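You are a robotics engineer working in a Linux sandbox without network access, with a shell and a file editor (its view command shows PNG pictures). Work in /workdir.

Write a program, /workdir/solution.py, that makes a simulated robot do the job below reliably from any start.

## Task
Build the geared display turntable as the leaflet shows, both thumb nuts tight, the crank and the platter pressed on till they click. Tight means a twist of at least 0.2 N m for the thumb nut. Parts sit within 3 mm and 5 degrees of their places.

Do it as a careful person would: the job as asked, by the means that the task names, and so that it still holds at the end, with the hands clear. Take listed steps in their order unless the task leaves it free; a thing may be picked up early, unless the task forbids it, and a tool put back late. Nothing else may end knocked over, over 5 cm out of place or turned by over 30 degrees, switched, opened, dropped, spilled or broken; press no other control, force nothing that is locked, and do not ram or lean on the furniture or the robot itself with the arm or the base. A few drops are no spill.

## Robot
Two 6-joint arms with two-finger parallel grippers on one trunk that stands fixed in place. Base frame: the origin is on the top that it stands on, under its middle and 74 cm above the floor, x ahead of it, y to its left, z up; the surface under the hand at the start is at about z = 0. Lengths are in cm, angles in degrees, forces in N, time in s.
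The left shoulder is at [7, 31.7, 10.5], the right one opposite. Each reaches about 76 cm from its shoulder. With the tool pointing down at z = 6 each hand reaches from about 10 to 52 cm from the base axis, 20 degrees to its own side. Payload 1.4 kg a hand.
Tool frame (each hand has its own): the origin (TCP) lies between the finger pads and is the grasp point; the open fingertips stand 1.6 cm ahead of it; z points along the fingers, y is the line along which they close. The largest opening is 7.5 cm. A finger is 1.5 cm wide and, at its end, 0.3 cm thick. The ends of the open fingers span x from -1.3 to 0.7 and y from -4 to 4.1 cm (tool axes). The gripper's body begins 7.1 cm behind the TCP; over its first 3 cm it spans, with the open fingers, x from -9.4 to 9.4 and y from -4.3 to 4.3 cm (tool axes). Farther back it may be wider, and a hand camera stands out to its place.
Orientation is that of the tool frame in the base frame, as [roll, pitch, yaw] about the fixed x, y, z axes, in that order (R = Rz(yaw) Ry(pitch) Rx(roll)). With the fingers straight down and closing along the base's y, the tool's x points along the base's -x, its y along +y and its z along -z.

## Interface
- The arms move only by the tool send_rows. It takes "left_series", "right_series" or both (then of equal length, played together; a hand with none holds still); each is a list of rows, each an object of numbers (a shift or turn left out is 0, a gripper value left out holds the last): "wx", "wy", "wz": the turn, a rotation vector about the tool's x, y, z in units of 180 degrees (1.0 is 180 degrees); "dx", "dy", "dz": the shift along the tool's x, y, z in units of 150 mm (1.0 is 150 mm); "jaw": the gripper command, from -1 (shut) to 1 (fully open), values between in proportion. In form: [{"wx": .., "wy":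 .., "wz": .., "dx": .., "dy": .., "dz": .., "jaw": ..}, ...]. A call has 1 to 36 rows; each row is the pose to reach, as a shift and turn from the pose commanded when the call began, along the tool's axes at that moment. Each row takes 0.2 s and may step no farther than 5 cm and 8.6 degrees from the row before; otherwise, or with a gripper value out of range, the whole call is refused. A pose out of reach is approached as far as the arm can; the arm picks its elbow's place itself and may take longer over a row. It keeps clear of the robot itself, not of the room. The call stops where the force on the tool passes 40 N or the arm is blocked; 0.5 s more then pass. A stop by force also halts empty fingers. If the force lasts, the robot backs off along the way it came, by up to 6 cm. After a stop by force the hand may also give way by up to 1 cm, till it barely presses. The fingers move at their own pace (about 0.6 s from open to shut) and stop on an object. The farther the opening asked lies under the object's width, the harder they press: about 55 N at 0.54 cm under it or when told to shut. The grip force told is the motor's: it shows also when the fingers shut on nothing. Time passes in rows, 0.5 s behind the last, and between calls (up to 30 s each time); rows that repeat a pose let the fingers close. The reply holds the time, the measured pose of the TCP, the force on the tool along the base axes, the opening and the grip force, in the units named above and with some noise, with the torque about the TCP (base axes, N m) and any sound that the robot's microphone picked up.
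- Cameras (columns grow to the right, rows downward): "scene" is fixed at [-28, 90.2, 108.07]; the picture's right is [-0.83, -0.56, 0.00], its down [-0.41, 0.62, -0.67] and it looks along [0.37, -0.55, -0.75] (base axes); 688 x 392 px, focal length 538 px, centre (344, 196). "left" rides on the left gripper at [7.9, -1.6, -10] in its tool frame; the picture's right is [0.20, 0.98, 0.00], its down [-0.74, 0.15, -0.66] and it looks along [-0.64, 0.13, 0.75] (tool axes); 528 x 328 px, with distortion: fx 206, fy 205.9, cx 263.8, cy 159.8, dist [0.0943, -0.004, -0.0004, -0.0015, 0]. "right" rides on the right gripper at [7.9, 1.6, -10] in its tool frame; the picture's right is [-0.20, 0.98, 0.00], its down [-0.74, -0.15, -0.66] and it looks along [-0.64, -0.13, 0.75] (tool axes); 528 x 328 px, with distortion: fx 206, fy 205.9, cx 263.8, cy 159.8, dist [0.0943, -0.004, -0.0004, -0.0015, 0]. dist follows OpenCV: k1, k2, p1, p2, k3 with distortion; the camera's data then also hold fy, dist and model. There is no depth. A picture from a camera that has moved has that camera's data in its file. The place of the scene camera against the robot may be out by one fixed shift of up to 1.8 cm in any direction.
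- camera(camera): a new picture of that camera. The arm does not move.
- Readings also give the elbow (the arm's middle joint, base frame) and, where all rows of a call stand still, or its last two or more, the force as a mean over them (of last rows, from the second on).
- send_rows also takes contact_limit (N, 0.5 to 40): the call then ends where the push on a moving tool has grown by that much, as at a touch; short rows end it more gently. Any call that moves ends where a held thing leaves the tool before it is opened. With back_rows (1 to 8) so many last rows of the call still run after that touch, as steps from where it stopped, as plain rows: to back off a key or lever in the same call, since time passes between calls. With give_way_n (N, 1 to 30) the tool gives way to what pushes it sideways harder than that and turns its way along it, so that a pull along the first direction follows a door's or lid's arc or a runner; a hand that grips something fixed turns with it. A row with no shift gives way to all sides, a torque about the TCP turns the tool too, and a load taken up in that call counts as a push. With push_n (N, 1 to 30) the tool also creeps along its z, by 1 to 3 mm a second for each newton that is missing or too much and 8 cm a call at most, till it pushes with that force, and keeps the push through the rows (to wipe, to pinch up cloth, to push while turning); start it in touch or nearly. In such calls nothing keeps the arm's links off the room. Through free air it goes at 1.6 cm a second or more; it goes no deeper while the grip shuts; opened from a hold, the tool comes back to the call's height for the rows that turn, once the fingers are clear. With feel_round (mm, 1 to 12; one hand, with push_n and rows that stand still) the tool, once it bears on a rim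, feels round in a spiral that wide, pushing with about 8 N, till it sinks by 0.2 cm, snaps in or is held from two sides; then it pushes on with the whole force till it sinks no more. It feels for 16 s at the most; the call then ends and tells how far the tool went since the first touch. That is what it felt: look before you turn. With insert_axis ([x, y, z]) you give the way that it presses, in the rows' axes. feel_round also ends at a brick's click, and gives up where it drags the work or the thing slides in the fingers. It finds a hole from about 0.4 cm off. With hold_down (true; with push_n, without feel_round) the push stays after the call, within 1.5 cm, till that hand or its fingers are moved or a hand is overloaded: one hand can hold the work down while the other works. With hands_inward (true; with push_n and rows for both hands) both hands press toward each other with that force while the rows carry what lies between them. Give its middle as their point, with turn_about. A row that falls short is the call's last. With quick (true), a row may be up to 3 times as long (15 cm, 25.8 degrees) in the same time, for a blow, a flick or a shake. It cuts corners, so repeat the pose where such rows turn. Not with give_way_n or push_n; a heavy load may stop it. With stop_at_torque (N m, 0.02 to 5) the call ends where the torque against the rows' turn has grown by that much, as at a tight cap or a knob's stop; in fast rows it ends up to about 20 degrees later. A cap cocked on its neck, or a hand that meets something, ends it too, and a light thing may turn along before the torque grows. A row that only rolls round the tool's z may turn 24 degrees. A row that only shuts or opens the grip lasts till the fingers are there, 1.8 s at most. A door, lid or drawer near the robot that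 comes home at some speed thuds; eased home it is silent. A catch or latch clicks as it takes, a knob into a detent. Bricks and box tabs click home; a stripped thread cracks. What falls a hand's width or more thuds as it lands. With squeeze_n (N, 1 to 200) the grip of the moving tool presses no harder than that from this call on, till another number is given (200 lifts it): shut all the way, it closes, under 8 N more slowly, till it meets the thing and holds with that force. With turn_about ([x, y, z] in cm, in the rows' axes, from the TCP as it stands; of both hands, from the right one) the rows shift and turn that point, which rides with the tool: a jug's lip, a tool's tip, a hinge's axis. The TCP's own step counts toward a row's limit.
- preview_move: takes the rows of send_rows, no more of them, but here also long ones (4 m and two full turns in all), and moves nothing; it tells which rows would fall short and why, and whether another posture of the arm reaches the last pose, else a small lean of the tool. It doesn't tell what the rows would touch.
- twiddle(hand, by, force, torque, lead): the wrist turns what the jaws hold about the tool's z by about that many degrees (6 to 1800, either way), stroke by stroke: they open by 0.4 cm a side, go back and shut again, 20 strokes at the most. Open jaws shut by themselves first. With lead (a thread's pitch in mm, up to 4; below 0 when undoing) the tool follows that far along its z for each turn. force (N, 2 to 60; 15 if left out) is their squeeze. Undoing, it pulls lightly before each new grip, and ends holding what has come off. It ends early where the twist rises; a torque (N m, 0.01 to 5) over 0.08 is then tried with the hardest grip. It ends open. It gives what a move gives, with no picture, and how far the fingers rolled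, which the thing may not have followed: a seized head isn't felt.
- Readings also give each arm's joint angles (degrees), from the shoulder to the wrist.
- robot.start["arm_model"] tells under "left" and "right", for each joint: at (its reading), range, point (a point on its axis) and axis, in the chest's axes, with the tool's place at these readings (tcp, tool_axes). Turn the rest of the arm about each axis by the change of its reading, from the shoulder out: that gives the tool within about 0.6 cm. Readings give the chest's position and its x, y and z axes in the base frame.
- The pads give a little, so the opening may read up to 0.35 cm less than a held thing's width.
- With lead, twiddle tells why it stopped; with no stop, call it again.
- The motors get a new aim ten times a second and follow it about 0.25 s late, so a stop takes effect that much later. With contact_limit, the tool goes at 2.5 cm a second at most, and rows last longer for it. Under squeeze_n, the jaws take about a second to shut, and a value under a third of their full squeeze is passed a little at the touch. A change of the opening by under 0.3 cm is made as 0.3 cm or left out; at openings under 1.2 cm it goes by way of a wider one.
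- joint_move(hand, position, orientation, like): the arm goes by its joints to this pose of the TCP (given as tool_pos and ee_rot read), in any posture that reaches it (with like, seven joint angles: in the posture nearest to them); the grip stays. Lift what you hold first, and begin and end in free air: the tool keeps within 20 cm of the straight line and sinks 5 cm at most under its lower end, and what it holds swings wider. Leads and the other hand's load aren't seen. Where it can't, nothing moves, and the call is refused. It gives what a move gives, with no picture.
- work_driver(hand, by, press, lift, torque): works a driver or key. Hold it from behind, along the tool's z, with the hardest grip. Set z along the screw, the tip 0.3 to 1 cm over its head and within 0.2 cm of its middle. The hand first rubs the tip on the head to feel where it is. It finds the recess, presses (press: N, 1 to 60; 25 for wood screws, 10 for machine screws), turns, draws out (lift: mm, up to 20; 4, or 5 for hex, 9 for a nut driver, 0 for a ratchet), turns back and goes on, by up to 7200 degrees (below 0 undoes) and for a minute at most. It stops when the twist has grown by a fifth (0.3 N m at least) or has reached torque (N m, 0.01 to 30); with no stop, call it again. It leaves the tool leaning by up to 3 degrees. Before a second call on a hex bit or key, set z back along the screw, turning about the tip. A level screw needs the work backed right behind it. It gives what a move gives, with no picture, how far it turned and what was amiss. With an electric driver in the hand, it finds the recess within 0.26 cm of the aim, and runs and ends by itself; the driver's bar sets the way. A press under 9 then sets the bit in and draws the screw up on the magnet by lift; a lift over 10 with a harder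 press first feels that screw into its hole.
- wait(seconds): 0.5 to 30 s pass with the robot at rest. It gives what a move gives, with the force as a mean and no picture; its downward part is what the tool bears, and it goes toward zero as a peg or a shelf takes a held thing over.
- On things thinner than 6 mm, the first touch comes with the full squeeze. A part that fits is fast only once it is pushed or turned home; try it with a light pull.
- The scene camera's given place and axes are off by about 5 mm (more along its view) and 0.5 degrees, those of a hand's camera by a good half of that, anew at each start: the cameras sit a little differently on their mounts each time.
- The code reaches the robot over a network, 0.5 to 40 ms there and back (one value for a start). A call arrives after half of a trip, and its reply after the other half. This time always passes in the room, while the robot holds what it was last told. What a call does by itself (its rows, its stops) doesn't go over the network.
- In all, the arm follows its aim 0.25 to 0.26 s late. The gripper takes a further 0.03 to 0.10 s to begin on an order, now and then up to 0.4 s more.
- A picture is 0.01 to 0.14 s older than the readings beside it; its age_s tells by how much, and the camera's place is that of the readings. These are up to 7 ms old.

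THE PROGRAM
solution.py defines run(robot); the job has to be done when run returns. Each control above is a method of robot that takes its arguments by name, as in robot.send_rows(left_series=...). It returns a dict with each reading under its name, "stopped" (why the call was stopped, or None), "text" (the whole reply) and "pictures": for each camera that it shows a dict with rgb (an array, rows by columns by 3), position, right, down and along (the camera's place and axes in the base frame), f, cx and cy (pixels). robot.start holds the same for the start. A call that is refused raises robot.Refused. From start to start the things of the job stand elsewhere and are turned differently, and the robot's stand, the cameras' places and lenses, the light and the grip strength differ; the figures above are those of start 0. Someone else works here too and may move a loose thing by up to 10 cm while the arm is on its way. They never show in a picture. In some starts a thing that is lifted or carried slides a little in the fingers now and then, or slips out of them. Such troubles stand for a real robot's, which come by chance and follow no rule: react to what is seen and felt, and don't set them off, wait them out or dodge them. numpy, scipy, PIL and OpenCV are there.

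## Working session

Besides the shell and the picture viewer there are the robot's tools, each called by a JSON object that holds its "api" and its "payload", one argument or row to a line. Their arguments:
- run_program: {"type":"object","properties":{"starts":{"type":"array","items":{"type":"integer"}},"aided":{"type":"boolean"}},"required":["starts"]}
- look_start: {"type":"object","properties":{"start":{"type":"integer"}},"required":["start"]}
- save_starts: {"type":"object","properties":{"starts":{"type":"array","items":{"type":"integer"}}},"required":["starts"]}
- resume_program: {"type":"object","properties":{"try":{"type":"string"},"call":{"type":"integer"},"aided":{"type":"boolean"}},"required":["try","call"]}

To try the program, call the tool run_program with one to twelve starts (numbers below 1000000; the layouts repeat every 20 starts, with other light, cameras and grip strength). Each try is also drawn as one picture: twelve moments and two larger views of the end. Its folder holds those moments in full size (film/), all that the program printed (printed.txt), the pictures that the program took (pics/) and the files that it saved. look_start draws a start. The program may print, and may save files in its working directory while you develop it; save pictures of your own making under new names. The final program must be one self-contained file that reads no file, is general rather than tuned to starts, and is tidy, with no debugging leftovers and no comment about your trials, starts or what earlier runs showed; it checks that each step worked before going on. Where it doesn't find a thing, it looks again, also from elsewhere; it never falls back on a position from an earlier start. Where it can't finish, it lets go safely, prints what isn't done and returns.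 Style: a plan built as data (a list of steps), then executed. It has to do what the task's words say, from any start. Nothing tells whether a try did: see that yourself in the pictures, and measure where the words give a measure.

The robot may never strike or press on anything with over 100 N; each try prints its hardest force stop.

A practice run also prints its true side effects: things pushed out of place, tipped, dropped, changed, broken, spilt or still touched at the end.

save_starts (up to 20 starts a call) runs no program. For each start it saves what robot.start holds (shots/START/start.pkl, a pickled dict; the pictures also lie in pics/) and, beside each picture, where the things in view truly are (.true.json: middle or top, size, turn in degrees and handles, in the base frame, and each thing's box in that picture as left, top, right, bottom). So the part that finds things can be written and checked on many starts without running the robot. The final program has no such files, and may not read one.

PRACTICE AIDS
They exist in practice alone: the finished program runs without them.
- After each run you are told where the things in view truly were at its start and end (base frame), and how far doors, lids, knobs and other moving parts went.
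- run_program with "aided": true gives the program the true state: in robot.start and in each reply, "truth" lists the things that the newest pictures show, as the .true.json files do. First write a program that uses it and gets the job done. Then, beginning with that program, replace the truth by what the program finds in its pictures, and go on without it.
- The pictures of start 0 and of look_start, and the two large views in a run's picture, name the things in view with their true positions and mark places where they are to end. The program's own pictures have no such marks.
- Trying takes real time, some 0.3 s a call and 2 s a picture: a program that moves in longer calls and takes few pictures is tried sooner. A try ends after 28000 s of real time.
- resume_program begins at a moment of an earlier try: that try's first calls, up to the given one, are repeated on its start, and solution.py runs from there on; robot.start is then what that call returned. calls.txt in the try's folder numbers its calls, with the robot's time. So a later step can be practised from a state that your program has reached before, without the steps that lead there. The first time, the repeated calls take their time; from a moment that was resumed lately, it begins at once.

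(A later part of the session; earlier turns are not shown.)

```bash
cd /workdir && cat src/a_geom.py src/b_solids.py src/c_view.py
```

```text
import copy
import itertools
import re
from collections import namedtuple

import cv2
import numpy as np
from scipy.linalg import block_diag
from scipy.spatial import ConvexHull
from scipy.spatial.transform import Rotation

# ---------------------------------------------------------------- poses (4 x 4 matrices, cm)

UP = np.array([0.0, 0.0, 1.0])
DEG = np.pi / 180


def pose(position=(0, 0, 0), rotation=None):
    T = np.eye(4)
    T[:3, 3] = position
    if rotation is not None:
        T[:3, :3] = rotation
    return T


def turn(vector):
    return cv2.Rodrigues(np.asarray(vector, float))[0]


def turn_vector(R):
    return Rotation.from_matrix(R).as_rotvec()


def yawed(degrees):
    return turn(UP * degrees * DEG)


def inverse(T):
    return pose(-T[:3, :3].T @ T[:3, 3], T[:3, :3].T)


def apply(T, points):
    return np.asarray(points, float) @ T[:3, :3].T + T[:3, 3]


def nudged(T, twist):
    """T shifted by twist[:3] and turned about its own origin by twist[3:], in the outer axes."""
    return pose(T[:3, 3] + twist[:3], turn(twist[3:]) @ T[:3, :3])


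def gap(A, B):
    """The twist that nudges B onto A."""
    return np.r_[A[:3, 3] - B[:3, 3], turn_vector(A[:3, :3] @ B[:3, :3].T)]


def shifted(T, shift):
    return pose(T[:3, 3] + shift, T[:3, :3])


def norm(v):
    return np.linalg.norm(v, axis=-1)


def unit(v):
    v = np.asarray(v, float)
    return v / (norm(v)[..., None] + 1e-12)


def bearing(v):
    return np.arctan2(v[1], v[0]) / DEG


def wrapped(angle, period=360.0):
    return (angle + period / 2) % period - period / 2


def lean(T):
    """Degrees between T's z and the vertical."""
    return np.arccos(np.clip(T[2, 2], -1, 1)) / DEG


def true_rotation(M):
    u, _, vt = np.linalg.svd(M)
    return u @ vt


# ---------------------------------------------------------------- solids

PAINTS = {  # usual colour, and by how much the light may change it
    'wood': (215, 185, 135, 0), 'plate': (70, 72, 75, 0), 'flank': (95, 85, 65, 0), 'tray': (160, 167, 175, 0),
    'red': (200, 42, 42, 0), 'dark red': (140, 28, 28, 0), 'blue': (40, 95, 205, 0), 'dark blue': (25, 62, 145, 0),
    'yellow': (228, 178, 32, 0), 'dark yellow': (150, 112, 12, 0), 'brass': (150, 108, 30, 0),
    'black': (40, 40, 40, 0), 'soot': (62, 62, 62, 30), 'white': (240, 238, 228, 0), 'dark white': (200, 198, 190, 0),
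    'hole': (12, 10, 8, 0), 'finger': (66, 64, 60, 0), 'rack': (130, 134, 140, 90),
    'steel': (125, 120, 112, 105), 'sheet': (150, 150, 150, 170), 'bright': (215, 215, 218, 150), 'unknown': (128, 128, 128, 500),
    'dark brass': (80, 60, 16, 100),
}
PAINT = {name: k for k, name in enumerate(PAINTS)}
COLOUR, DOUBT = np.hsplit(np.array(list(PAINTS.values()), float), [3])


def tint(rgb):
    """Colour with the brightness taken out."""
    return 700 * (rgb + 10) / (rgb.sum(-1, keepdims=True) + 30)


class Cylinder:
    """Upright cylinder; trust weighs its top rim, flanks and bottom rim as edges to look for."""

    def __init__(self, radius, z0, z1, paint, at=(0, 0), top=None, trust=(1, 1, 1), count=None):
        self.radius, self.z0, self.z1, self.at = radius, z0, z1, np.array(at, float)
        self.paint, self.top, self.trust = PAINT[paint], PAINT[top or paint], trust
        self.count = count or (int(np.clip(radius * 32, 16, 72)), int((z1 - z0) / 0.17))

    def outline(self, eye):
        around, along = self.count
        a = np.arange(around) * 2 * np.pi / around
        ring = self.at + self.radius * np.c_[np.cos(a), np.sin(a)]
        tangent = np.c_[-np.sin(a), np.cos(a), np.zeros(around)]
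        to_eye = eye[:2] - self.at
        half = np.arccos(min(1.0, self.radius / max(norm(to_eye), 1e-6)))
        heights = self.z0 + (self.z1 - self.z0) * (np.arange(along) + 0.5) / max(along, 1)
        pieces = [(np.c_[ring, np.full(around, self.z1)], tangent, self.trust[0]),
                  (np.c_[ring, np.full(around, self.z0)], tangent, self.trust[2])]
        for side in (-1, 1):
            b = bearing(to_eye) * DEG + side * half
            foot = self.at + self.radius * np.array([np.cos(b), np.sin(b)])
            pieces.append((np.c_[np.tile(foot, (along, 1)), heights], np.tile(UP, (along, 1)), self.trust[1]))
        return [piece for piece in pieces if piece[2] and len(piece[0])]

    def hit(self, eye, rays):
        o = eye[:2] - self.at
        a = rays[:, 0] ** 2 + rays[:, 1] ** 2 + 1e-12
        b = rays[:, :2] @ o
        root = b * b - a * (o @ o - self.radius ** 2)
        half = np.sqrt(np.maximum(root, 0))
        dz = np.where(abs(rays[:, 2]) < 1e-9, 1e-9, rays[:, 2])
        t0, t1 = (self.z0 - eye[2]) / dz, (self.z1 - eye[2]) / dz
        wall, cap = (-b - half) / a, np.minimum(t0, t1)
        enter = np.maximum(wall, cap)
        inside = (root > 0) & (enter > 0) & (enter <= np.minimum((-b + half) / a, np.maximum(t0, t1)))
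        return np.where(inside, enter, np.inf), np.where(cap > wall, self.top, self.paint)

    def distance(self, points):
        out = np.stack([norm(points[:, :2] - self.at) - self.radius,
                        np.maximum(points[:, 2] - self.z1, self.z0 - points[:, 2])], -1)
        return norm(np.maximum(out, 0)) + np.minimum(out.max(-1), 0)

    def corners(self):
        a = np.arange(12) * np.pi / 6
        ring = self.at + self.radius * np.c_[np.cos(a), np.sin(a)]
        return np.vstack([np.c_[ring, np.full(12, z)] for z in (self.z0, self.z1)])


class Wheel(Cylinder):
    """Toothed wheel; widths are a tooth's at its tip and root, phase is the first tooth's place in pitches."""

    def __init__(self, teeth, radius, root, widths, z0, z1, paint, top, phase=0.0, trust=(1, 0.5)):
        super().__init__(radius, z0, z1, paint, top=top)
        self.pitch, self.radii = 2 * np.pi / teeth, (radius, root)
        self.halves = (widths[0] / 2 / radius, widths[1] / 2 / root)
        self.first = phase * self.pitch
        middles = self.first + np.arange(teeth) * self.pitch
        self.pieces = []
        for z, weight in zip((z1, z0), trust):
            for side in (-1, 1):
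                tip, foot = (np.c_[r * np.cos(middles + side * a), r * np.sin(middles + side * a), np.full(teeth, z)]
                             for r, a in zip(self.radii, self.halves))
                self.pieces += [(tip + (foot - tip) * share, unit(foot - tip), weight) for share in (0.25, 0.55)]

    def toothless(self, trust):
        disc = Cylinder(np.mean(self.radii), self.z0, self.z1, 'unknown', trust=(trust,) * 3)
        disc.paint, disc.top = self.paint, self.top
        return disc

    def outline(self, eye):
        return self.pieces

    def hit(self, eye, rays):
        enter, _ = super().hit(eye, rays)
        depth, paint = np.full(len(rays), np.inf), np.full(len(rays), self.paint)
        near = np.flatnonzero(np.isfinite(enter))
        t = enter[near, None] + np.linspace(1e-4, 1.3, 16)
        p = eye + rays[near, None] * t[..., None]
        angle = abs(wrapped(np.arctan2(p[..., 1], p[..., 0]) - self.first, self.pitch))
        inside = (norm(p[..., :2]) < np.interp(angle, self.halves, self.radii)) & (p[..., 2] >= self.z0)
        first, rows = inside.argmax(1), np.arange(len(near))
        depth[near] = np.where(inside.any(1), t[rows, first], np.inf)
        paint[near[p[rows, first, 2] > self.z1 - 1e-3]] = self.top
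        return depth, paint


class Hull:
    """Convex solid; edges lists (from, to, trust) of the corners to look for."""

    def __init__(self, points, paint, top=None, edges=(), step=0.4):
        self.points, self.making = np.array(points, float), (paint, top, edges, step)
        self.planes = np.unique(ConvexHull(self.points).equations.round(6), axis=0)
        self.paints = np.where(self.planes[:, 2] > 0.99, PAINT[top or paint], PAINT[paint])
        self.pieces = []
        for i, j, trust in edges:
            a, b = self.points[i], self.points[j]
            n = max(1, int(norm(b - a) / step + 0.37))
            if trust:
                self.pieces.append((a + np.outer((np.arange(n) + 0.5) / n, b - a),
                                    np.tile(unit(b - a), (n, 1)), trust))

    def outline(self, eye):
        return self.pieces

    def hit(self, eye, rays):
        slope = rays @ self.planes[:, :3].T
        slope[abs(slope) < 1e-9] = 1e-9
        t = -(self.planes[:, :3] @ eye + self.planes[:, 3]) / slope
        entering = np.where(slope < 0, t, -np.inf)
        enter, leave = entering.max(1), np.where(slope > 0, t, np.inf).min(1)
        return np.where((enter > 0) & (enter <= leave), enter, np.inf), self.paints[entering.argmax(1)]

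    def moved(self, shift):
        return Hull(self.points + shift, *self.making)

    def distance(self, points):
        return (points @ self.planes[:, :3].T + self.planes[:, 3]).max(1)

    def corners(self):
        return self.points


def prism(polygon, z0, z1, paint, top=None, trust=(1, 1), step=0.4):
    n = len(polygon)
    points = [(x, y, z) for z in (z1, z0) for x, y in polygon]
    edges = [(k * n + i, k * n + (i + 1) % n, trust[k]) for k in (0, 1) for i in range(n)]
    return Hull(points, paint, top, edges, step)


def block(x, y, z, paint, **more):
    return prism([(x[0], y[0]), (x[1], y[0]), (x[1], y[1]), (x[0], y[1])], z[0], z[1], paint, **more)


def bore(radius, z, at=(0, 0), trust=1):
    return Cylinder(radius, z, z + 0.004, 'hole', at, trust=(trust, 0, 0))


class Body:
    """Solids that move together; by_tint if its edges are to be sought by hue alone."""

    def __init__(self, name, solids, T=None, by_tint=False):
        self.name, self.solids, self.by_tint = name, solids, by_tint
        self.T = np.eye(4) if T is None else T
        corners = np.vstack([s.corners() for s in solids])
        self.middle = (corners.min(0) + corners.max(0)) / 2
        self.reach = norm(corners - self.middle).max() * 1.05

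    def at(self, T, name=None):
        other = copy.copy(self)
        other.T, other.name = T, name or self.name
        return other

    def distance(self, points):
        own = apply(inverse(self.T), points)
        return np.min([s.distance(own) for s in self.solids], 0)

    def outline(self, eye):
        """Edge points and tangents (own frame) seen from eye (outer frame), with their trust."""
        eye = apply(inverse(self.T), eye)
        pieces = [piece for s in self.solids for piece in s.outline(eye)] + [(np.zeros((0, 3)),) * 2 + (0,)]
        return (np.vstack([p[0] for p in pieces]), np.vstack([p[1] for p in pieces]),
                np.concatenate([np.full(len(p[0]), float(p[2])) for p in pieces]))


def cast(bodies, eye, rays):
    """Distance, paint and body number of what each unit ray from eye meets first."""
    depth = np.full(len(rays), np.inf)
    paint = np.where(rays[:, 2] < -0.2, PAINT['wood'], PAINT['unknown'])
    owner = np.full(len(rays), -1)
    for k, body in enumerate(bodies):
        to_middle = apply(body.T, body.middle) - eye
        near = np.flatnonzero(to_middle @ to_middle - (rays @ to_middle) ** 2 < body.reach ** 2)
        if not len(near):
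            continue
        own_eye, own_rays = apply(inverse(body.T), eye), rays[near] @ body.T[:3, :3]
        for solid in body.solids:
            t, p = solid.hit(own_eye, own_rays)
            first = t < depth[near]
            depth[near[first]], paint[near[first]], owner[near[first]] = t[first], p[first], k
    return depth, paint, owner


# ---------------------------------------------------------------- pictures and fitting

class View:
    """A picture with its lens and the camera's pose T (x right, y down, z along)."""

    def __init__(self, picture):
        self.raw = np.asarray(picture['rgb'], np.float32)
        self.balance(np.ones(3))
        self.size = np.array(self.rgb.shape[1::-1])
        self.f = np.array([picture['f'], picture.get('fy', picture['f'])], float)
        self.c = np.array([picture['cx'], picture['cy']], float)
        self.dist = np.array(picture.get('dist', np.zeros(5)), float)
        axes = np.array([picture[k] for k in ('right', 'down', 'along')], float).T
        self.told = pose(picture['position'], true_rotation(axes))
        self.T = self.told
        self.riding, self.passing = [], []

    @property
    def hands(self):
        """What hides the table: the bodies that ride with the camera, and the other hand."""
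        return [body.at(self.T @ body.T) for body in self.riding] + self.passing

    def balance(self, gains):
        """Takes the colour cast out; what is burnt out stays white."""
        burnt = np.clip((self.raw.min(-1, keepdims=True) - 225) / 25, 0, 1)
        self.rgb = (self.raw * (gains + (1 - gains) * burnt)).astype(np.float32)
        self.images, self.slopes = (self.rgb, tint(self.rgb)), {}

    def shows(self, points, around=()):
        """Which points are in the picture and hidden neither by a hand nor by these bodies."""
        seen = self.sees(points)
        way = points[seen] - self.eye
        seen[seen] = cast(self.hands + list(around), self.eye, unit(way))[0] > norm(way) - 0.15
        return seen

    @property
    def eye(self):
        return self.T[:3, 3]

    def project(self, points):
        p = (np.asarray(points, float) - self.eye) @ self.T[:3, :3]
        z = np.maximum(p[..., 2], 1e-3)
        x, y = np.clip(p[..., 0] / z, -2.5, 2.5), np.clip(p[..., 1] / z, -2.5, 2.5)
        k1, k2, p1, p2, k3 = self.dist
        r = x * x + y * y
        s = 1 + r * (k1 + r * (k2 + r * k3))
        return np.stack([x * s + 2 * p1 * x * y + p2 * (r + 2 * x * x),
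                         y * s + p1 * (r + 2 * y * y) + 2 * p2 * x * y], -1) * self.f + self.c

    def rays(self, pixels):
        K = np.array([[self.f[0], 0, self.c[0]], [0, self.f[1], self.c[1]], [0, 0, 1]])
        flat = cv2.undistortPoints(np.asarray(pixels, float).reshape(-1, 1, 2), K, self.dist)[:, 0]
        return unit(np.c_[flat, np.ones(len(flat))]) @ self.T[:3, :3].T

    def on_plane(self, pixels, z):
        rays = self.rays(pixels)
        return self.eye + rays * ((z - self.eye[2]) / np.minimum(rays[:, 2], -0.02))[:, None]

    def within(self, pixels, margin=3):
        return ((pixels >= margin) & (pixels <= self.size - 1 - margin)).all(-1)

    def sees(self, points, margin=3):
        return self.within(self.project(points), margin) & ((points - self.eye) @ self.T[:3, 2] > 2)

    def flow(self, points, pivot):
        """How the pixels of these points move with a twist about pivot: n x 2 x 6."""
        here = self.project(points)
        by_shift = np.stack([(self.project(points + d) - here) / 0.01 for d in np.eye(3) * 0.01], -1)
        return np.concatenate([by_shift, np.cross((points - pivot)[:, None], by_shift)], -1)

    def slope(self, blur, by_tint):
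        """Colour gradients of the blurred picture, scaled so that a step reads its height."""
        if (blur, by_tint) not in self.slopes:
            soft = cv2.GaussianBlur(self.images[by_tint], (0, 0), blur)
            gain = 2.5 * np.hypot(blur, 1.0) / 8
            self.slopes[blur, by_tint] = [cv2.Sobel(soft, cv2.CV_32F, *d, scale=gain) for d in ((1, 0), (0, 1))]
        return self.slopes[blur, by_tint]


def sample(image, pixels, how=cv2.INTER_LINEAR):
    flat = np.asarray(pixels, np.float32).reshape(-1, 2)
    rows = -(-len(flat) // 1024)
    grid = np.zeros((rows * 1024, 2), np.float32)
    grid[:len(flat)] = flat
    out = cv2.remap(image, grid.reshape(rows, 1024, 2), None, how, borderMode=cv2.BORDER_REPLICATE)
    return out.reshape(rows * 1024, -1)[:len(flat)].reshape(pixels.shape[:-1] + image.shape[2:])


def edge_strength(step, expected):
    """0 to 1: how well colour steps pass for edges with the expected change (zeros if any will do)."""
    size = norm(step)
    agree = np.einsum('...k,...k', step, expected) / (size + 1e-6)
    gate = np.where(expected.any(-1), np.clip((agree - 0.15) / 0.55, 0, 1), 0.8)
    return gate * size ** 2 / (size ** 2 + 22.0 ** 2)


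class Edges:
    """The edges of a body that a view should show, given the other bodies around it."""

    def __init__(self, view, body, around, slack=2.0):
        self.view, self.body = view, body
        points, tangents, trust = body.outline(view.eye)
        world = apply(body.T, points)
        keep = view.sees(world, 4)
        self.points, self.tangents, self.trust, self.index = points, tangents, trust, np.arange(len(points))
        self.expected = np.zeros((len(points), 3))
        self.keep(keep)
        if len(self):
            self.label(around, slack)

    def __len__(self):
        return len(self.points)

    def keep(self, which):
        for name in ('points', 'tangents', 'trust', 'expected', 'index'):
            setattr(self, name, getattr(self, name)[which])

    def label(self, around, slack):
        view, n = self.view, len(self)
        pixels, normals = self.lines()
        to_point = apply(self.body.T, self.points) - view.eye
        rays = np.vstack([unit(to_point)] + [view.rays(pixels + normals * d) for d in (-1.3, 1.3, -slack, slack)])
        bodies = [self.body] + [b for b in around if b.name != self.body.name]
        depth, paint, owner = (a.reshape(5, n) for a in cast(bodies, view.eye, rays))
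        distance = norm(to_point)
        covered = ((owner[1:] > 0) & (depth[1:] < distance - 0.9)).any(0)
        colour = tint(COLOUR) if self.body.by_tint else COLOUR
        change = colour[paint[2]] - colour[paint[1]]
        self.expected = unit(change) * (norm(change)[:, None] > DOUBT[paint[1]] + DOUBT[paint[2]])
        self.keep((depth[0] > distance - 0.12) & ~covered & (paint[1] != paint[2]))

    def lines(self):
        world = apply(self.body.T, self.points)
        pixels = self.view.project(world)
        along = unit(self.view.project(world + self.tangents @ self.body.T[:3, :3].T * 0.01) - pixels)
        return pixels, along[:, ::-1] * (1, -1)

    def match(self, spread):
        """Pixels, normals, offsets to the likeliest edges nearby, and the strengths of those."""
        pixels, normals = self.lines()
        reach = int(min(2.5 * spread + 1, 14) * 2)
        t = np.arange(-reach - 3, reach + 4) / 2
        line = pixels[:, None] + normals[:, None] * t[:, None]
        along = (normals[:, ::-1] * (1, -1))[:, None]
        image = self.view.images[self.body.by_tint]
        profile = sum(sample(image, line + along * d, cv2.INTER_CUBIC) for d in (-0.8, 0, 0.8)) / 3
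        step = (profile[:, 4:] + profile[:, 3:-1] - profile[:, 1:-3] - profile[:, :-4]) * 0.8
        size, t = norm(step), t[3:-3]
        before, here, after = size[:, :-2], size[:, 1:-1], size[:, 2:]
        strength = edge_strength(step[:, 1:-1], self.expected[:, None]) * ((here >= before) & (here > after))
        offset = t + 0.25 * np.clip((after - before) / np.maximum(2 * here - before - after, 1e-6), -1, 1)
        best = (strength * here ** 0.3 * np.exp(-0.5 * (offset / (1.5 * spread)) ** 2)).argmax(1)
        rows = np.arange(len(self))
        return pixels, normals, offset[rows, best], strength[rows, best] * self.view.within(pixels)

    def support(self):
        """The trusted edge points that lie on an edge of the picture, and all trusted ones."""
        if not len(self):
            return 0.0, 0.0
        _, _, offset, strength = self.match(0.8)
        return float((self.trust * np.minimum(1, 1.6 * strength) * np.exp(-0.5 * (offset / 0.9) ** 2)).sum()), \
            float(self.trust.sum())


Fit = namedtuple('Fit', 'T found share certainty slip')


def carried(lever):
    """Turns a twist about a pivot into the same motion's twist about the point that lever leads to."""
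    carry = np.eye(6)
    carry[:3, 3:] = np.cross(np.eye(3), lever).T
    return carry


def spread_of(shift, degrees, axes=np.eye(3), lever=(0, 0, 0)):
    """Square root of a twist's covariance, from the deviations along and about axes through a pivot.

    lever leads from the pivot to the origin of the pose that the twist nudges.
    """
    deviations = np.r_[np.broadcast_to(shift, 3), np.broadcast_to(degrees, 3) * DEG]
    return carried(lever) @ np.kron(np.eye(2), axes) @ np.diag(deviations)


class Fitter:
    """Moves one pose, a camera's or a body's, until the model's edges lie on the pictures' edges.

    With a body, the views are taken as they are and the body moves; without one, the single view
    moves against the marks. root is the prior's spread, as spread_of gives it. slip is the spread
    of a twist by which the first view may see the body elsewhere than the others do.
    """

    def __init__(self, views, around, root, body=None, marks=(), slip=None):
        self.views, self.around, self.root, self.body = views, around, root, body
        self.marks = [[body] if body else marks] * len(views)
        self.mover, self.sign = (body, 1) if body else (views[0], -1)
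        self.mean = self.mover.T
        self.twin, self.slip = copy.copy(self.mover), np.zeros((6, 6))
        if slip is not None:
            self.marks[0], self.slip = [self.twin], slip

    def place(self, T, slipped=np.zeros(6)):
        self.mover.T, self.twin.T = T, nudged(T, self.slip @ slipped)

    def edges(self, slack=2.0):
        found = [Edges(v, m, self.around + v.hands, slack) for v, marks in zip(self.views, self.marks) for m in marks]
        return [e for e in found if len(e)]

    def flow(self, e):
        return self.sign * e.view.flow(apply(e.body.T, e.points), self.mover.T[:3, 3])

    def whitened(self):
        return np.linalg.solve(self.root, gap(self.mover.T, self.mean))

    def guesses(self, count):
        """The likeliest poses within the prior, by random search on ever sharper pictures."""
        edges = self.edges()
        total = sum(len(e) for e in edges)
        if total < 8:
            return [self.mover.T]
        random = np.random.default_rng(0)
        for e in edges:
            e.keep(random.random(len(e)) < max(170 / total, 12 / len(e)))
        terms = [(e, *e.lines(), (self.flow(e) @ self.root).astype(np.float32)) for e in edges if len(e)]
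        flows = np.vstack([t[3] for t in terms])
        size, axes = np.linalg.eigh(np.einsum('nij,nik->jk', flows, flows) / len(flows))
        size = np.sqrt(np.maximum(size, 1e-9))
        trust = sum(e.trust.sum() for e in edges)

        def score(x, blur):
            total = 0
            for e, pixels, normals, flow in terms:
                at = pixels + (x.astype(np.float32) @ flow.reshape(-1, 6).T).reshape(len(x), -1, 2)
                gx, gy = (sample(g, at) for g in e.view.slope(blur, e.body.by_tint))
                step = gx * normals[:, :1].astype(np.float32) + gy * normals[:, 1:].astype(np.float32)
                total = total + (edge_strength(step * 0.6, e.expected.astype(np.float32))
                                 * e.view.within(at, 0)) @ e.trust
            return total / trust - 0.004 * (x ** 2).sum(1)

        def leaders(x, value, apart, count):
            chosen = []
            for k in np.argsort(-value)[:300]:
                if all(norm(((x[k] - c) @ axes) * size) > apart for c in chosen):
                    chosen.append(x[k])
                    if len(chosen) == count:
                        break
            return np.array(chosen)

        x = random.normal(size=(int(np.clip(60 * np.prod(np.maximum(size / 2.5, 1)), 200, 2500)), 6)) * 1.15
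        x[0] = 0
        blurs = [b for b in (5.0, 3.5, 2.2) if b < size.max() * 0.6] + [1.4, 1.4]
        for blur in blurs:
            best = leaders(x, score(x, blur), blur * 1.2, 10)
            steps = (random.normal(size=(len(best), 40, 6)) * np.minimum(0.55 * blur / size, 0.5)) @ axes.T
            steps[:, 0] = 0
            x = (best[:, None] + steps).reshape(-1, 6)
        return [nudged(self.mover.T, self.root @ x) for x in leaders(x, score(x, 1.4), 2.5, count)]

    def refine(self, spreads):
        normal, slipped = np.eye(12), np.zeros(6)
        for k, spread in enumerate(spreads):
            if k % 3 == 0:
                edges = self.edges(max(2.0, spread))
            if not edges:
                break
            rows, misses, weights = [], [], []
            for e in edges:
                _, normals, offset, strength = e.match(spread)
                rows.append(np.einsum('ni,nij->nj', normals, self.flow(e)) @ np.c_[self.root, self.slip * (e.body is self.twin)])
                misses.append(offset)
                weights.append(strength * e.trust)
            J, miss, weight = np.vstack(rows), np.concatenate(misses), np.concatenate(weights)
            x, step = np.r_[self.whitened(), slipped], np.zeros(12)
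            for _ in range(4):
                w = weight / (1 + ((miss - J @ step) / spread) ** 2) ** 2 / (0.6 + spread) ** 2
                normal = J.T @ (J * w[:, None]) + np.eye(12)
                step = np.linalg.solve(normal, J.T @ (w * miss) - x)
            slipped = slipped + step[6:]
            self.place(nudged(self.mover.T, self.root @ step[:6]), slipped)
        found, total = np.sum([e.support() for e in self.edges()] + [(0, 1e-6)], 0)
        whiten = np.linalg.inv(self.root)
        fit = Fit(self.mover.T, found, found / total, whiten.T @ (normal[:6, :6] - np.eye(6)) @ whiten, self.slip @ slipped)
        return found * (0.5 + fit.share) - 0.5 * (self.whitened() ** 2).sum() - 0.5 * slipped @ slipped, fit

    def run(self, tries=3, enough=2.0):
        """The best fit. Unless a share of enough is reached from where the pose stands, coarse guesses are tried too."""
        def attempt(T):
            self.place(T)
            return self.refine((2.5, 1.8, 1.2, 0.9, 0.7, 0.7))

        fits = [attempt(self.mean)]
        if tries and fits[0][1].share < enough:
            self.place(self.mean)
            fits += [attempt(T) for T in self.guesses(tries)]
        best = max(fits, key=lambda f: f[0])[1]
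        self.place(best.T)
        return best
```

```bash
cd /workdir && cat src/d_arm.py src/e_kit.py
```

```text
# ---------------------------------------------------------------- arms

JOINTS = [0, 1, 3, 4, 5, 6]
DOWN = np.diag([-1.0, 1.0, -1.0])
STIFFNESS = np.array([80, 80, 80, 10, 10, 10.0])       # N m per radian
FRICTION = np.array([0.45, 1.05, 1.0, 0.8, 0.8, 0.85])  # degrees by which a moving joint trails
SCATTER = np.array([0.07, 0.18, 0.2, 0.12, 0.07, 0.12])  # degrees by which a joint's landing varies
SHOULDER = 1
FULL_OPENING = 7.5


class Trouble(Exception):
    """A step did not go as it should."""


class Chain:
    """Kinematics of one arm, in joint readings (degrees)."""

    def __init__(self, model, chest):
        self.zero = np.array(model['at'])[JOINTS]
        self.range = np.array(model['range'])[JOINTS]
        self.points = apply(chest, np.array(model['point'])[JOINTS])
        self.axes = unit(np.array(model['axis'])[JOINTS]) @ chest[:3, :3].T
        self.home = chest @ pose(model['tcp'], true_rotation(np.array(model['tool_axes']).T))

    def links(self, q):
        """Tool pose, and each joint's point and axis."""
        R, t, points, axes = np.eye(3), np.zeros(3), np.zeros((6, 3)), np.zeros((6, 3))
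        for k, angle in enumerate((q - self.zero) * DEG):
            points[k], axes[k] = R @ self.points[k] + t, R @ self.axes[k]
            R = R @ turn(self.axes[k] * angle)
            t = points[k] - R @ self.points[k]
        return pose(t, R) @ self.home, points, axes

    def tool(self, q):
        return self.links(q)[0]

    def jacobian(self, q, point=(0, 0, 0)):
        """Tool pose, and the twist of a point of the tool per degree of each joint."""
        T, points, axes = self.links(q)
        return T, np.c_[np.cross(axes, apply(T, point) - points), axes].T * DEG

    def solve(self, T, q):
        q = np.array(q, float)
        for _ in range(30):
            here, J = self.jacobian(q)
            miss = gap(T, here)
            if abs(miss).max() < 2e-5:
                return q
            step = np.linalg.lstsq(J, miss, rcond=1e-6)[0]
            q += step * min(1, 25 / abs(step).max())
        return None

    def room(self, q):
        """Degrees left to the nearest joint limit."""
        return min((q - self.range[:, 0]).min(), (self.range[:, 1] - q).min())


class Arm:
    """Drives one arm by its joint readings, leading each joint by the angle that friction costs."""

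    def __init__(self, link, side):
        start = link.reading
        self.link, self.side = link, side
        self.chain = Chain(start['arm_model'][side], pose(start['chest position'], np.array(start['chest axes']).T))
        self.shoulder = self.chain.points[0]
        self.q = self.chain.zero
        self.read()
        self.command = self.chain.tool(self.q)
        self.aim, self.astray = self.q.copy(), False
        self.trail = np.array([-FRICTION, FRICTION])
        link.arms.append(self)

    def __getitem__(self, name):
        return self.link.reading[self.side + '_' + name]

    def read(self):
        told = pose(self['tool_pos'], Rotation.from_euler('xyz', self['ee_rot'], degrees=True).as_matrix())
        angles = np.array(self['joint angles'])[JOINTS]
        T, J = self.chain.jacobian(angles)
        weight = np.r_[[1 / 0.015] * 3, [1 / (0.05 * DEG)] * 3][:, None]
        self.q = angles + np.linalg.lstsq(np.vstack([J * weight, np.eye(6) / 0.05]),
                                          np.r_[gap(told, T) * weight[:, 0], np.zeros(6)], rcond=None)[0]
        self.width = self['grip_width']

    def pin_aim(self):
        """Gives an absolute aim where the arm is, since rows count from an aim that a stop leaves unknown."""
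        T = self.chain.tool(self.q)
        angles = Rotation.from_matrix(T[:3, :3]).as_euler('xyz', degrees=True)
        aim = self.q.copy()
        try:
            reply = self.link.call('joint_move', hand=self.side, position=T[:3, 3].tolist(), orientation=angles.tolist())
        except self.link.robot.Refused:
            return
        self.command, self.aim, self.astray = T, aim, bool(reply['stopped'])

    def halted(self, aim=None):
        self.aim = self.q.copy() if aim is None else aim
        self.command, self.astray = self.chain.tool(self.aim), True

    def send(self, aims, opening=None, **options):
        """Plays joint aims as rows; returns why the robot stopped, or None."""
        path, last = [], self.aim
        for q in aims:
            q = np.clip(q, self.chain.range[:, 0] + 0.3, self.chain.range[:, 1] - 0.3)
            step = gap(self.chain.tool(q), self.chain.tool(last))
            n = int(max(norm(step[:3]) / 4.5, norm(step[3:]) / DEG / 7.8)) + 1
            path += [last + (q - last) * k / n for k in range(1, n + 1)]
            last = q
        for first in range(0, len(path), 36):
            chunk, rows = path[first:first + 36], []
            for q in chunk:
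                step = inverse(self.command) @ self.chain.tool(q)
                numbers = np.r_[step[:3, 3] / 15, turn_vector(step[:3, :3]) / np.pi]
                rows.append(dict(zip(('dx', 'dy', 'dz', 'wx', 'wy', 'wz'), numbers.tolist())))
                if opening is not None:
                    rows[-1]['jaw'] = float(np.clip(2 * opening / FULL_OPENING - 1, -1, 1))
            reply = self.link.call('send_rows', **{self.side + '_series': rows}, **options)
            short = re.search(r'out of reach.*?row (\d+)', reply['text'])
            if reply['stopped'] or short:
                self.halted(None if reply['stopped'] else ([self.aim] + chunk)[min(int(short[1]) - 1, len(chunk))])
                return reply['stopped'] or 'out of reach'
            self.command, self.aim = self.chain.tool(chunk[-1]), chunk[-1]
        return None

    def slack(self):
        """The aim at which no joint is pulled either way."""
        return self.q + self.trail.mean(0)

    def follow(self, path, rest=2, learn=True, extra=0.0, **options):
        """Moves the joints along a path of readings; extra is added to the aims, as for a push."""
        start, last, aims = self.q.copy(), self.q.copy(), []
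        pull = np.zeros(6)
        for q in path:
            pull = np.clip(pull + (q - last) / 0.04, -1, 1)
            aims.append(q + self.trail.mean(0) + pull * np.diff(self.trail, axis=0)[0] / 2)
            last = q
        aims = list(np.array(aims) + extra)
        self.pull = pull
        stopped = self.send(aims + aims[-1:] * rest, **options)
        if learn and not stopped and not self.astray:
            for j in np.flatnonzero((abs(pull) > 0.99) & (abs(self.q - start) > 0.5)):
                way = int(pull[j] > 0)
                known = pull[j] * (0.65 * self.trail[way, j] + 0.35 * (self.aim[j] - self.q[j]))
                self.trail[way, j] = pull[j] * np.clip(known, 0.2 * FRICTION[j], 2.0 * FRICTION[j])
        return stopped

    def correction(self, goal, point, tolerance):
        """The joint steps that best bring a point of the tool to where it is at the joint goal, and the miss.

        What a swing of the shoulder would mend counts as height. Each joint that moves lands a little off,
        so only those move that are worth it.
        """
        J = self.chain.jacobian(self.q, point)[1]
        J[:2] -= np.outer(J[:2, SHOULDER] / J[2, SHOULDER], J[2])
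        J /= tolerance[:, None]
        miss = J @ (goal - self.q)
        best, least = np.zeros(6), np.inf
        for count in range(1, 7):
            for chosen in map(list, itertools.combinations(range(6), count)):
                part = J[:, chosen]
                step = np.linalg.solve(part.T @ part + 0.3 * np.eye(count), part.T @ miss)
                cost = ((miss - part @ step) ** 2).sum() + ((part * SCATTER[chosen]) ** 2).sum() + 0.3 * step @ step
                if cost < least and abs(step).min() > 0.04:
                    best, least = np.zeros(6), cost
                    best[chosen] = step
        return best, norm(miss)

    def settle(self, goal, point=(0, 0, 0), across=0.04, height=0.15, spin=3.0, tries=12):
        """Nudges the joints until a point of the tool is that near to its goal; a joint that sticks is led farther."""
        tolerance, boost = np.array([across, across, height, 1.0 * DEG, 1.0 * DEG, spin * DEG]), np.zeros(6)
        for attempt in range(tries):
            step, miss = self.correction(goal, point, tolerance)
            if miss < 1.1 + 0.7 * attempt / tries or not step.any():
                break
            before = self.q
            boost *= boost * step >= 0
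            stopped = self.follow([self.q + step], rest=1, learn=False, extra=boost * (step != 0))
            if stopped:
                raise Trouble('the %s hand was stopped: %s' % (self.side, stopped))
            gained = (self.q - before) * np.sign(step)
            boost = np.where(gained < 0.5 * abs(step), boost + 0.13 * np.sign(step), boost * (step == 0))

    def bear_down(self, point, depth, force):
        """Lowers a point of the tool by the shoulder alone, which keeps it on a known arc.

        Tells whether it sank by depth before the push reached force.
        """
        def height():
            return apply(self.chain.tool(self.q), point)[2]

        goal, rest, wanted = height() - depth, self.slack(), self.q[SHOULDER]
        per_newton = self.push_aim(-UP, point)
        lever = -self.chain.jacobian(self.q, point)[1][2, SHOULDER]
        while height() > goal:
            push = (wanted - self.q[SHOULDER]) / per_newton[SHOULDER]
            if push > force:
                return False
            wanted = max(wanted, self.q[SHOULDER]) + np.clip(height() - goal + 0.1, 0.2, 0.35) / lever
            aim = rest + per_newton * max(0.0, push - 1)
            aim[SHOULDER] = wanted + self.trail[1, SHOULDER]
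            if self.send([(self.aim + aim) / 2, aim]):
                return False
        return True

    def push_aim(self, force, point=(0, 0, 0), torque=(0, 0, 0), q=None):
        """How far the aims must lie beyond the joints for a force (N) at a point of the tool, and a torque (N m)."""
        J = self.chain.jacobian(self.q if q is None else q, point)[1] / DEG
        return J.T @ np.r_[np.asarray(force) / 100, torque] / STIFFNESS / DEG


class Link:
    """The robot with its latest readings."""

    def __init__(self, robot):
        self.robot, self.reading, self.arms = robot, dict(robot.start), []

    def call(self, name, **arguments):
        reply = getattr(self.robot, name)(**arguments)
        if 'clock' in reply:
            self.reading.update(reply)
            for arm in self.arms:
                arm.read()
        return reply


# ---------------------------------------------------------------- the kit, as the leaflet draws it

RED_X, YELLOW_X, BLUE_X, STUD_X = -4.5, -0.5, 3.5, 8.8      # along the base
PLATE_TOP, FOOT_TOP, BUSH_TOP, STUD_TOP = 1.0, 1.7, 2.3, 5.6
TRAY_FLOOR = 0.5
AXLE_TOP, BRIDGE_SEAT = 5.3, 4.2
RACK_PLACES = [(x, -6.2, 0.8) for x in (-1, 3, 7)]
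BRIDGE_REST = (0, -7.2, 1.4)


def base_solids():
    solids = [block((-10.8, 10.8), (-4.8, 4.8), (0.3, PLATE_TOP), 'flank', top='plate', trust=(1, 0.4))]
    for x, colour in ((RED_X, 'red'), (YELLOW_X, 'yellow'), (BLUE_X, 'blue')):
        solids += [Cylinder(1.12, PLATE_TOP, PLATE_TOP + 0.01, colour, (x, 0), trust=(1, 0, 0)),
                   Cylinder(0.68, PLATE_TOP, BUSH_TOP - 0.02, 'brass', (x, 0), trust=(1, 1, 0.5)),
                   bore(0.32, BUSH_TOP - 0.02, (x, 0), 0.3)]
    corners = np.arange(6) * np.pi / 3
    for x in (-STUD_X, STUD_X):
        solids += [prism(np.c_[x + 0.97 * np.cos(corners), 0.97 * np.sin(corners)], PLATE_TOP, FOOT_TOP,
                         'steel', 'bright', trust=(0.5, 0), step=0.25),
                   Cylinder(0.29, FOOT_TOP, STUD_TOP - 0.02, 'steel', (x, 0), trust=(0.7, 0.7, 0))]
    return solids


def tray_solids(x, y):
    walls = [((-x, x), (-y, 0.3 - y)), ((-x, x), (y - 0.3, y)), ((-x, 0.3 - x), (-y, y)), ((x - 0.3, x), (-y, y))]
    return [block((-x, x), (-y, y), (0, TRAY_FLOOR), 'tray', trust=(0, 1), step=0.7)] + \
        [block(*wall, (0, 0.9), 'tray', trust=(1, 0), step=0.7) for wall in walls]


def pinion(z0, z1, colour):
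    return Wheel(14, 1.55, 1.15, (0.21, 0.40), z0, z1, 'dark ' + colour, colour)


def wheel(z0, z1, colour):
    return Wheel(26, 2.75, 2.35, (0.23, 0.38), z0, z1, 'dark ' + colour, colour, phase=0.5)


def shaft(z0, z1, colour):
    return [Cylinder(0.58, z0, z1, 'dark ' + colour, top=colour, trust=(1, 1, 0.3)), bore(0.29, z1)]


def hub(radius, z1, paint):
    return Cylinder(radius, 0, z1, paint, trust=(0.3, 0.3, 0.3))


Spot = namedtuple('Spot', 'colour height radius')


class Kind:
    """A sort of part, with its origin under its middle.

    grip is its width between the fingers and the height of their tips; spot is the disc of colour that gives it away.
    """

    def __init__(self, name, side, solids, grip, spot=None):
        self.name, self.side, self.spot = name, side, spot
        self.width, self.grasp = grip[0], UP * grip[1]
        self.body = Body(name, solids)
        self.plain = Body(name, [s.toothless(0.5) if isinstance(s, Wheel) else s for s in solids])
        self.wheels = [s for s in solids if isinstance(s, Wheel)]
        self.height = max(s.corners()[:, 2].max() for s in solids)


AXLE = Kind('axle', 'left', [Cylinder(0.295, 0.03, 4.28, 'steel', top='bright')], (0.6, 2.6))
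DOUBLE_GEAR = Kind('double gear', 'left', [
    wheel(0, 0.8, 'yellow'), pinion(0.8, 1.7, 'yellow'), Cylinder(0.55, 1.7, 1.8, 'yellow', trust=(0, 0, 0)),
    bore(0.29, 1.8)], (3.05, 0.9), Spot('yellow', 0.6, 2.6))
SMALL_GEAR = Kind('small gear', 'left', [pinion(0, 0.77, 'red'), *shaft(0.77, 3.76, 'red')], (1.2, 2.0), Spot('red', 0.6, 1.4))
TALL_GEAR = Kind('tall gear', 'left', [hub(0.6, 0.95, 'dark blue'), wheel(0.95, 1.7, 'blue'), *shaft(1.7, 4.98, 'blue')],
                 (1.2, 3.0), Spot('blue', 1.4, 2.6))
SPACER = Kind('spacer', 'left', [Cylinder(0.78, 0, 2.48, 'black', top='soot'), bore(0.32, 2.48)],
              (1.6, 1.2), Spot('black', 1.25, 0.9))
BRIDGE = Kind('bridge', 'right', [
    block((-10, 10), (-1.32, 1.32), (0, 0.5), 'sheet', top='bright', trust=(1, 0.4)),
    *(bore(0.33, 0.5, (x, 0)) for x in (-STUD_X, YELLOW_X, STUD_X)), *(bore(0.63, 0.5, (x, 0)) for x in (RED_X, BLUE_X))],
    (2.6, -0.15))
BRIDGE_GRASPS = [((-2.4, 0, -0.3), 0), ((-4.5, 0, -0.3), 1), ((0, 0, -0.1), 2), ((2.4, 0, -0.1), 5)]    # each with its drawback
NUT = Kind('thumb nut', 'right', [hub(0.7, 0.55, 'brass'), Cylinder(1.27, 0.55, 1.4, 'brass', top='dark brass'),
                                  bore(0.28, 1.4, trust=0.3)],
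           (2.55, 0.45), Spot('yellow', 1.0, 1.3))
CRANK = Kind('crank', 'right', [hub(0.9, 0.45, 'dark red'), Cylinder(1.77, 0.45, 1.17, 'dark red', top='red'),
                                Cylinder(0.4, 1.17, 2.75, 'black', (-1.2, 0))], (3.6, 0.3), Spot('red', 0.9, 1.8))
PLATTER = Kind('platter', 'right', [
    hub(0.9, 1.0, 'dark white'), Cylinder(4.02, 1.0, 1.4, 'dark white', top='white'),
    Cylinder(0.69, 1.4, 3.6, 'dark white', top='white', trust=(0.6, 0.6, 0))], (1.4, 1.8), Spot('white', 1.3, 4.0))
CRANK.plain = Body('crank', CRANK.body.solids[:2])

BASE = [Body('base', base_solids())]
GEAR_TRAY = [Body('gear tray', tray_solids(11.07, 9.57), by_tint=True),
             Body('rack', [block((-2.42, 8.42), (-7, -5.4), (TRAY_FLOOR, 1.9), 'rack', top='bright', trust=(1, 0.5))])]
PLATTER_TRAY = [Body('platter tray', tray_solids(12.07, 10.57), by_tint=True),
                Body('posts', [Cylinder(0.55, TRAY_FLOOR, 1.3, 'tray', at, trust=(0, 0, 0)) for at in ((-7, 5.5), (5.5, 4))]
                     + [block((x - 0.5, x + 0.5), (-9.1, -5.3), (TRAY_FLOOR, 1.4), 'tray', trust=(0, 0)) for x in (-6.5, 6.5)])]


# ---------------------------------------------------------------- the robot's own shape

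TIPS = np.array([0.0, 0.0, 1.6])
FINGER_SECTIONS = [(1.6, 0.66, -0.41, 0.0, 0.27), (0.4, 0.70, -1.53, 0.0, 0.465), (-1.13, 0.71, -2.88, 0.08, 0.73),
                   (-3.0, 0.73, -4.57, 0.19, 1.485), (-4.6, 0.74, -5.61, 0.2, 2.14)]   # z, two x, inner and outer y


def finger(side):
    rings = [[(near, side * inner, z), (near, side * outer, z), (far, side * outer, z), (far, side * inner, z)]
             for z, near, far, inner, outer in FINGER_SECTIONS]
    lengthwise, tip = [(i, i + 4, 1) for i in range(4)], [(i, (i + 1) % 4, 1) for i in range(4)]
    solids = [Hull(a + b, 'finger', edges=lengthwise + (tip if k == 0 else []), step=0.15)
              for k, (a, b) in enumerate(zip(rings, rings[1:]))]
    return Body('finger %d' % side, solids + [block((-6.5, 0.9), sorted((0, side * 2.9)), (-7, -4.6), 'finger', trust=(0, 0))])


def finger_points():
    z, near, far, _, outer = np.array(FINGER_SECTIONS[::-1] + [(1.6, 0.66, -0.41, 0.0, 0.27)]).T
    points = []
    for level in (1.6, 1.1, 0.5, -0.2, -1.1, -2, -3, -4.6):
        a, b, y = (np.interp(level, z, v) for v in (near, far, outer))
        points += [(x, y, level) for x in np.linspace(a, b, int((a - b) / 0.8) + 2)] + [(a, 0, level), (b, 0, level)]
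    return np.array(points)


FINGERS = {side: finger(side) for side in (-1, 1)}
FINGER_POINTS = finger_points()
PALM = Body('palm', [block((-9.4, 0.9), (-6.5, 6.5), (-11, -6.3), 'finger', trust=(0, 0)),
                     block((-8, -1), (-3.5, 3.5), (-24, -11), 'finger', trust=(0, 0))])
HAND_BALLS = np.array([(x, y, -8.6, 2.0) for x in (-7.4, -4.2, -1) for y in (-3.6, 0, 3.6)]
                      + [(x, y, -11, 2.6) for x in (3, 7.3) for y in (-1.4, 1.4)]
                      + [(-4.5, 0, -13, 3.8), (6.5, 0, -13.5, 3.2)])      # x, y, z and radius in the tool's frame
MAST = Body('mast', [Cylinder(5.5, 0, 7, 'unknown', trust=(0, 0, 0)), Cylinder(3, 7, 150, 'unknown', trust=(0, 0, 0))])


def hand_bodies(T, width):
    return [FINGERS[side].at(T @ pose((0, side * width / 2, 0))) for side in (-1, 1)] + [PALM.at(T)]
```

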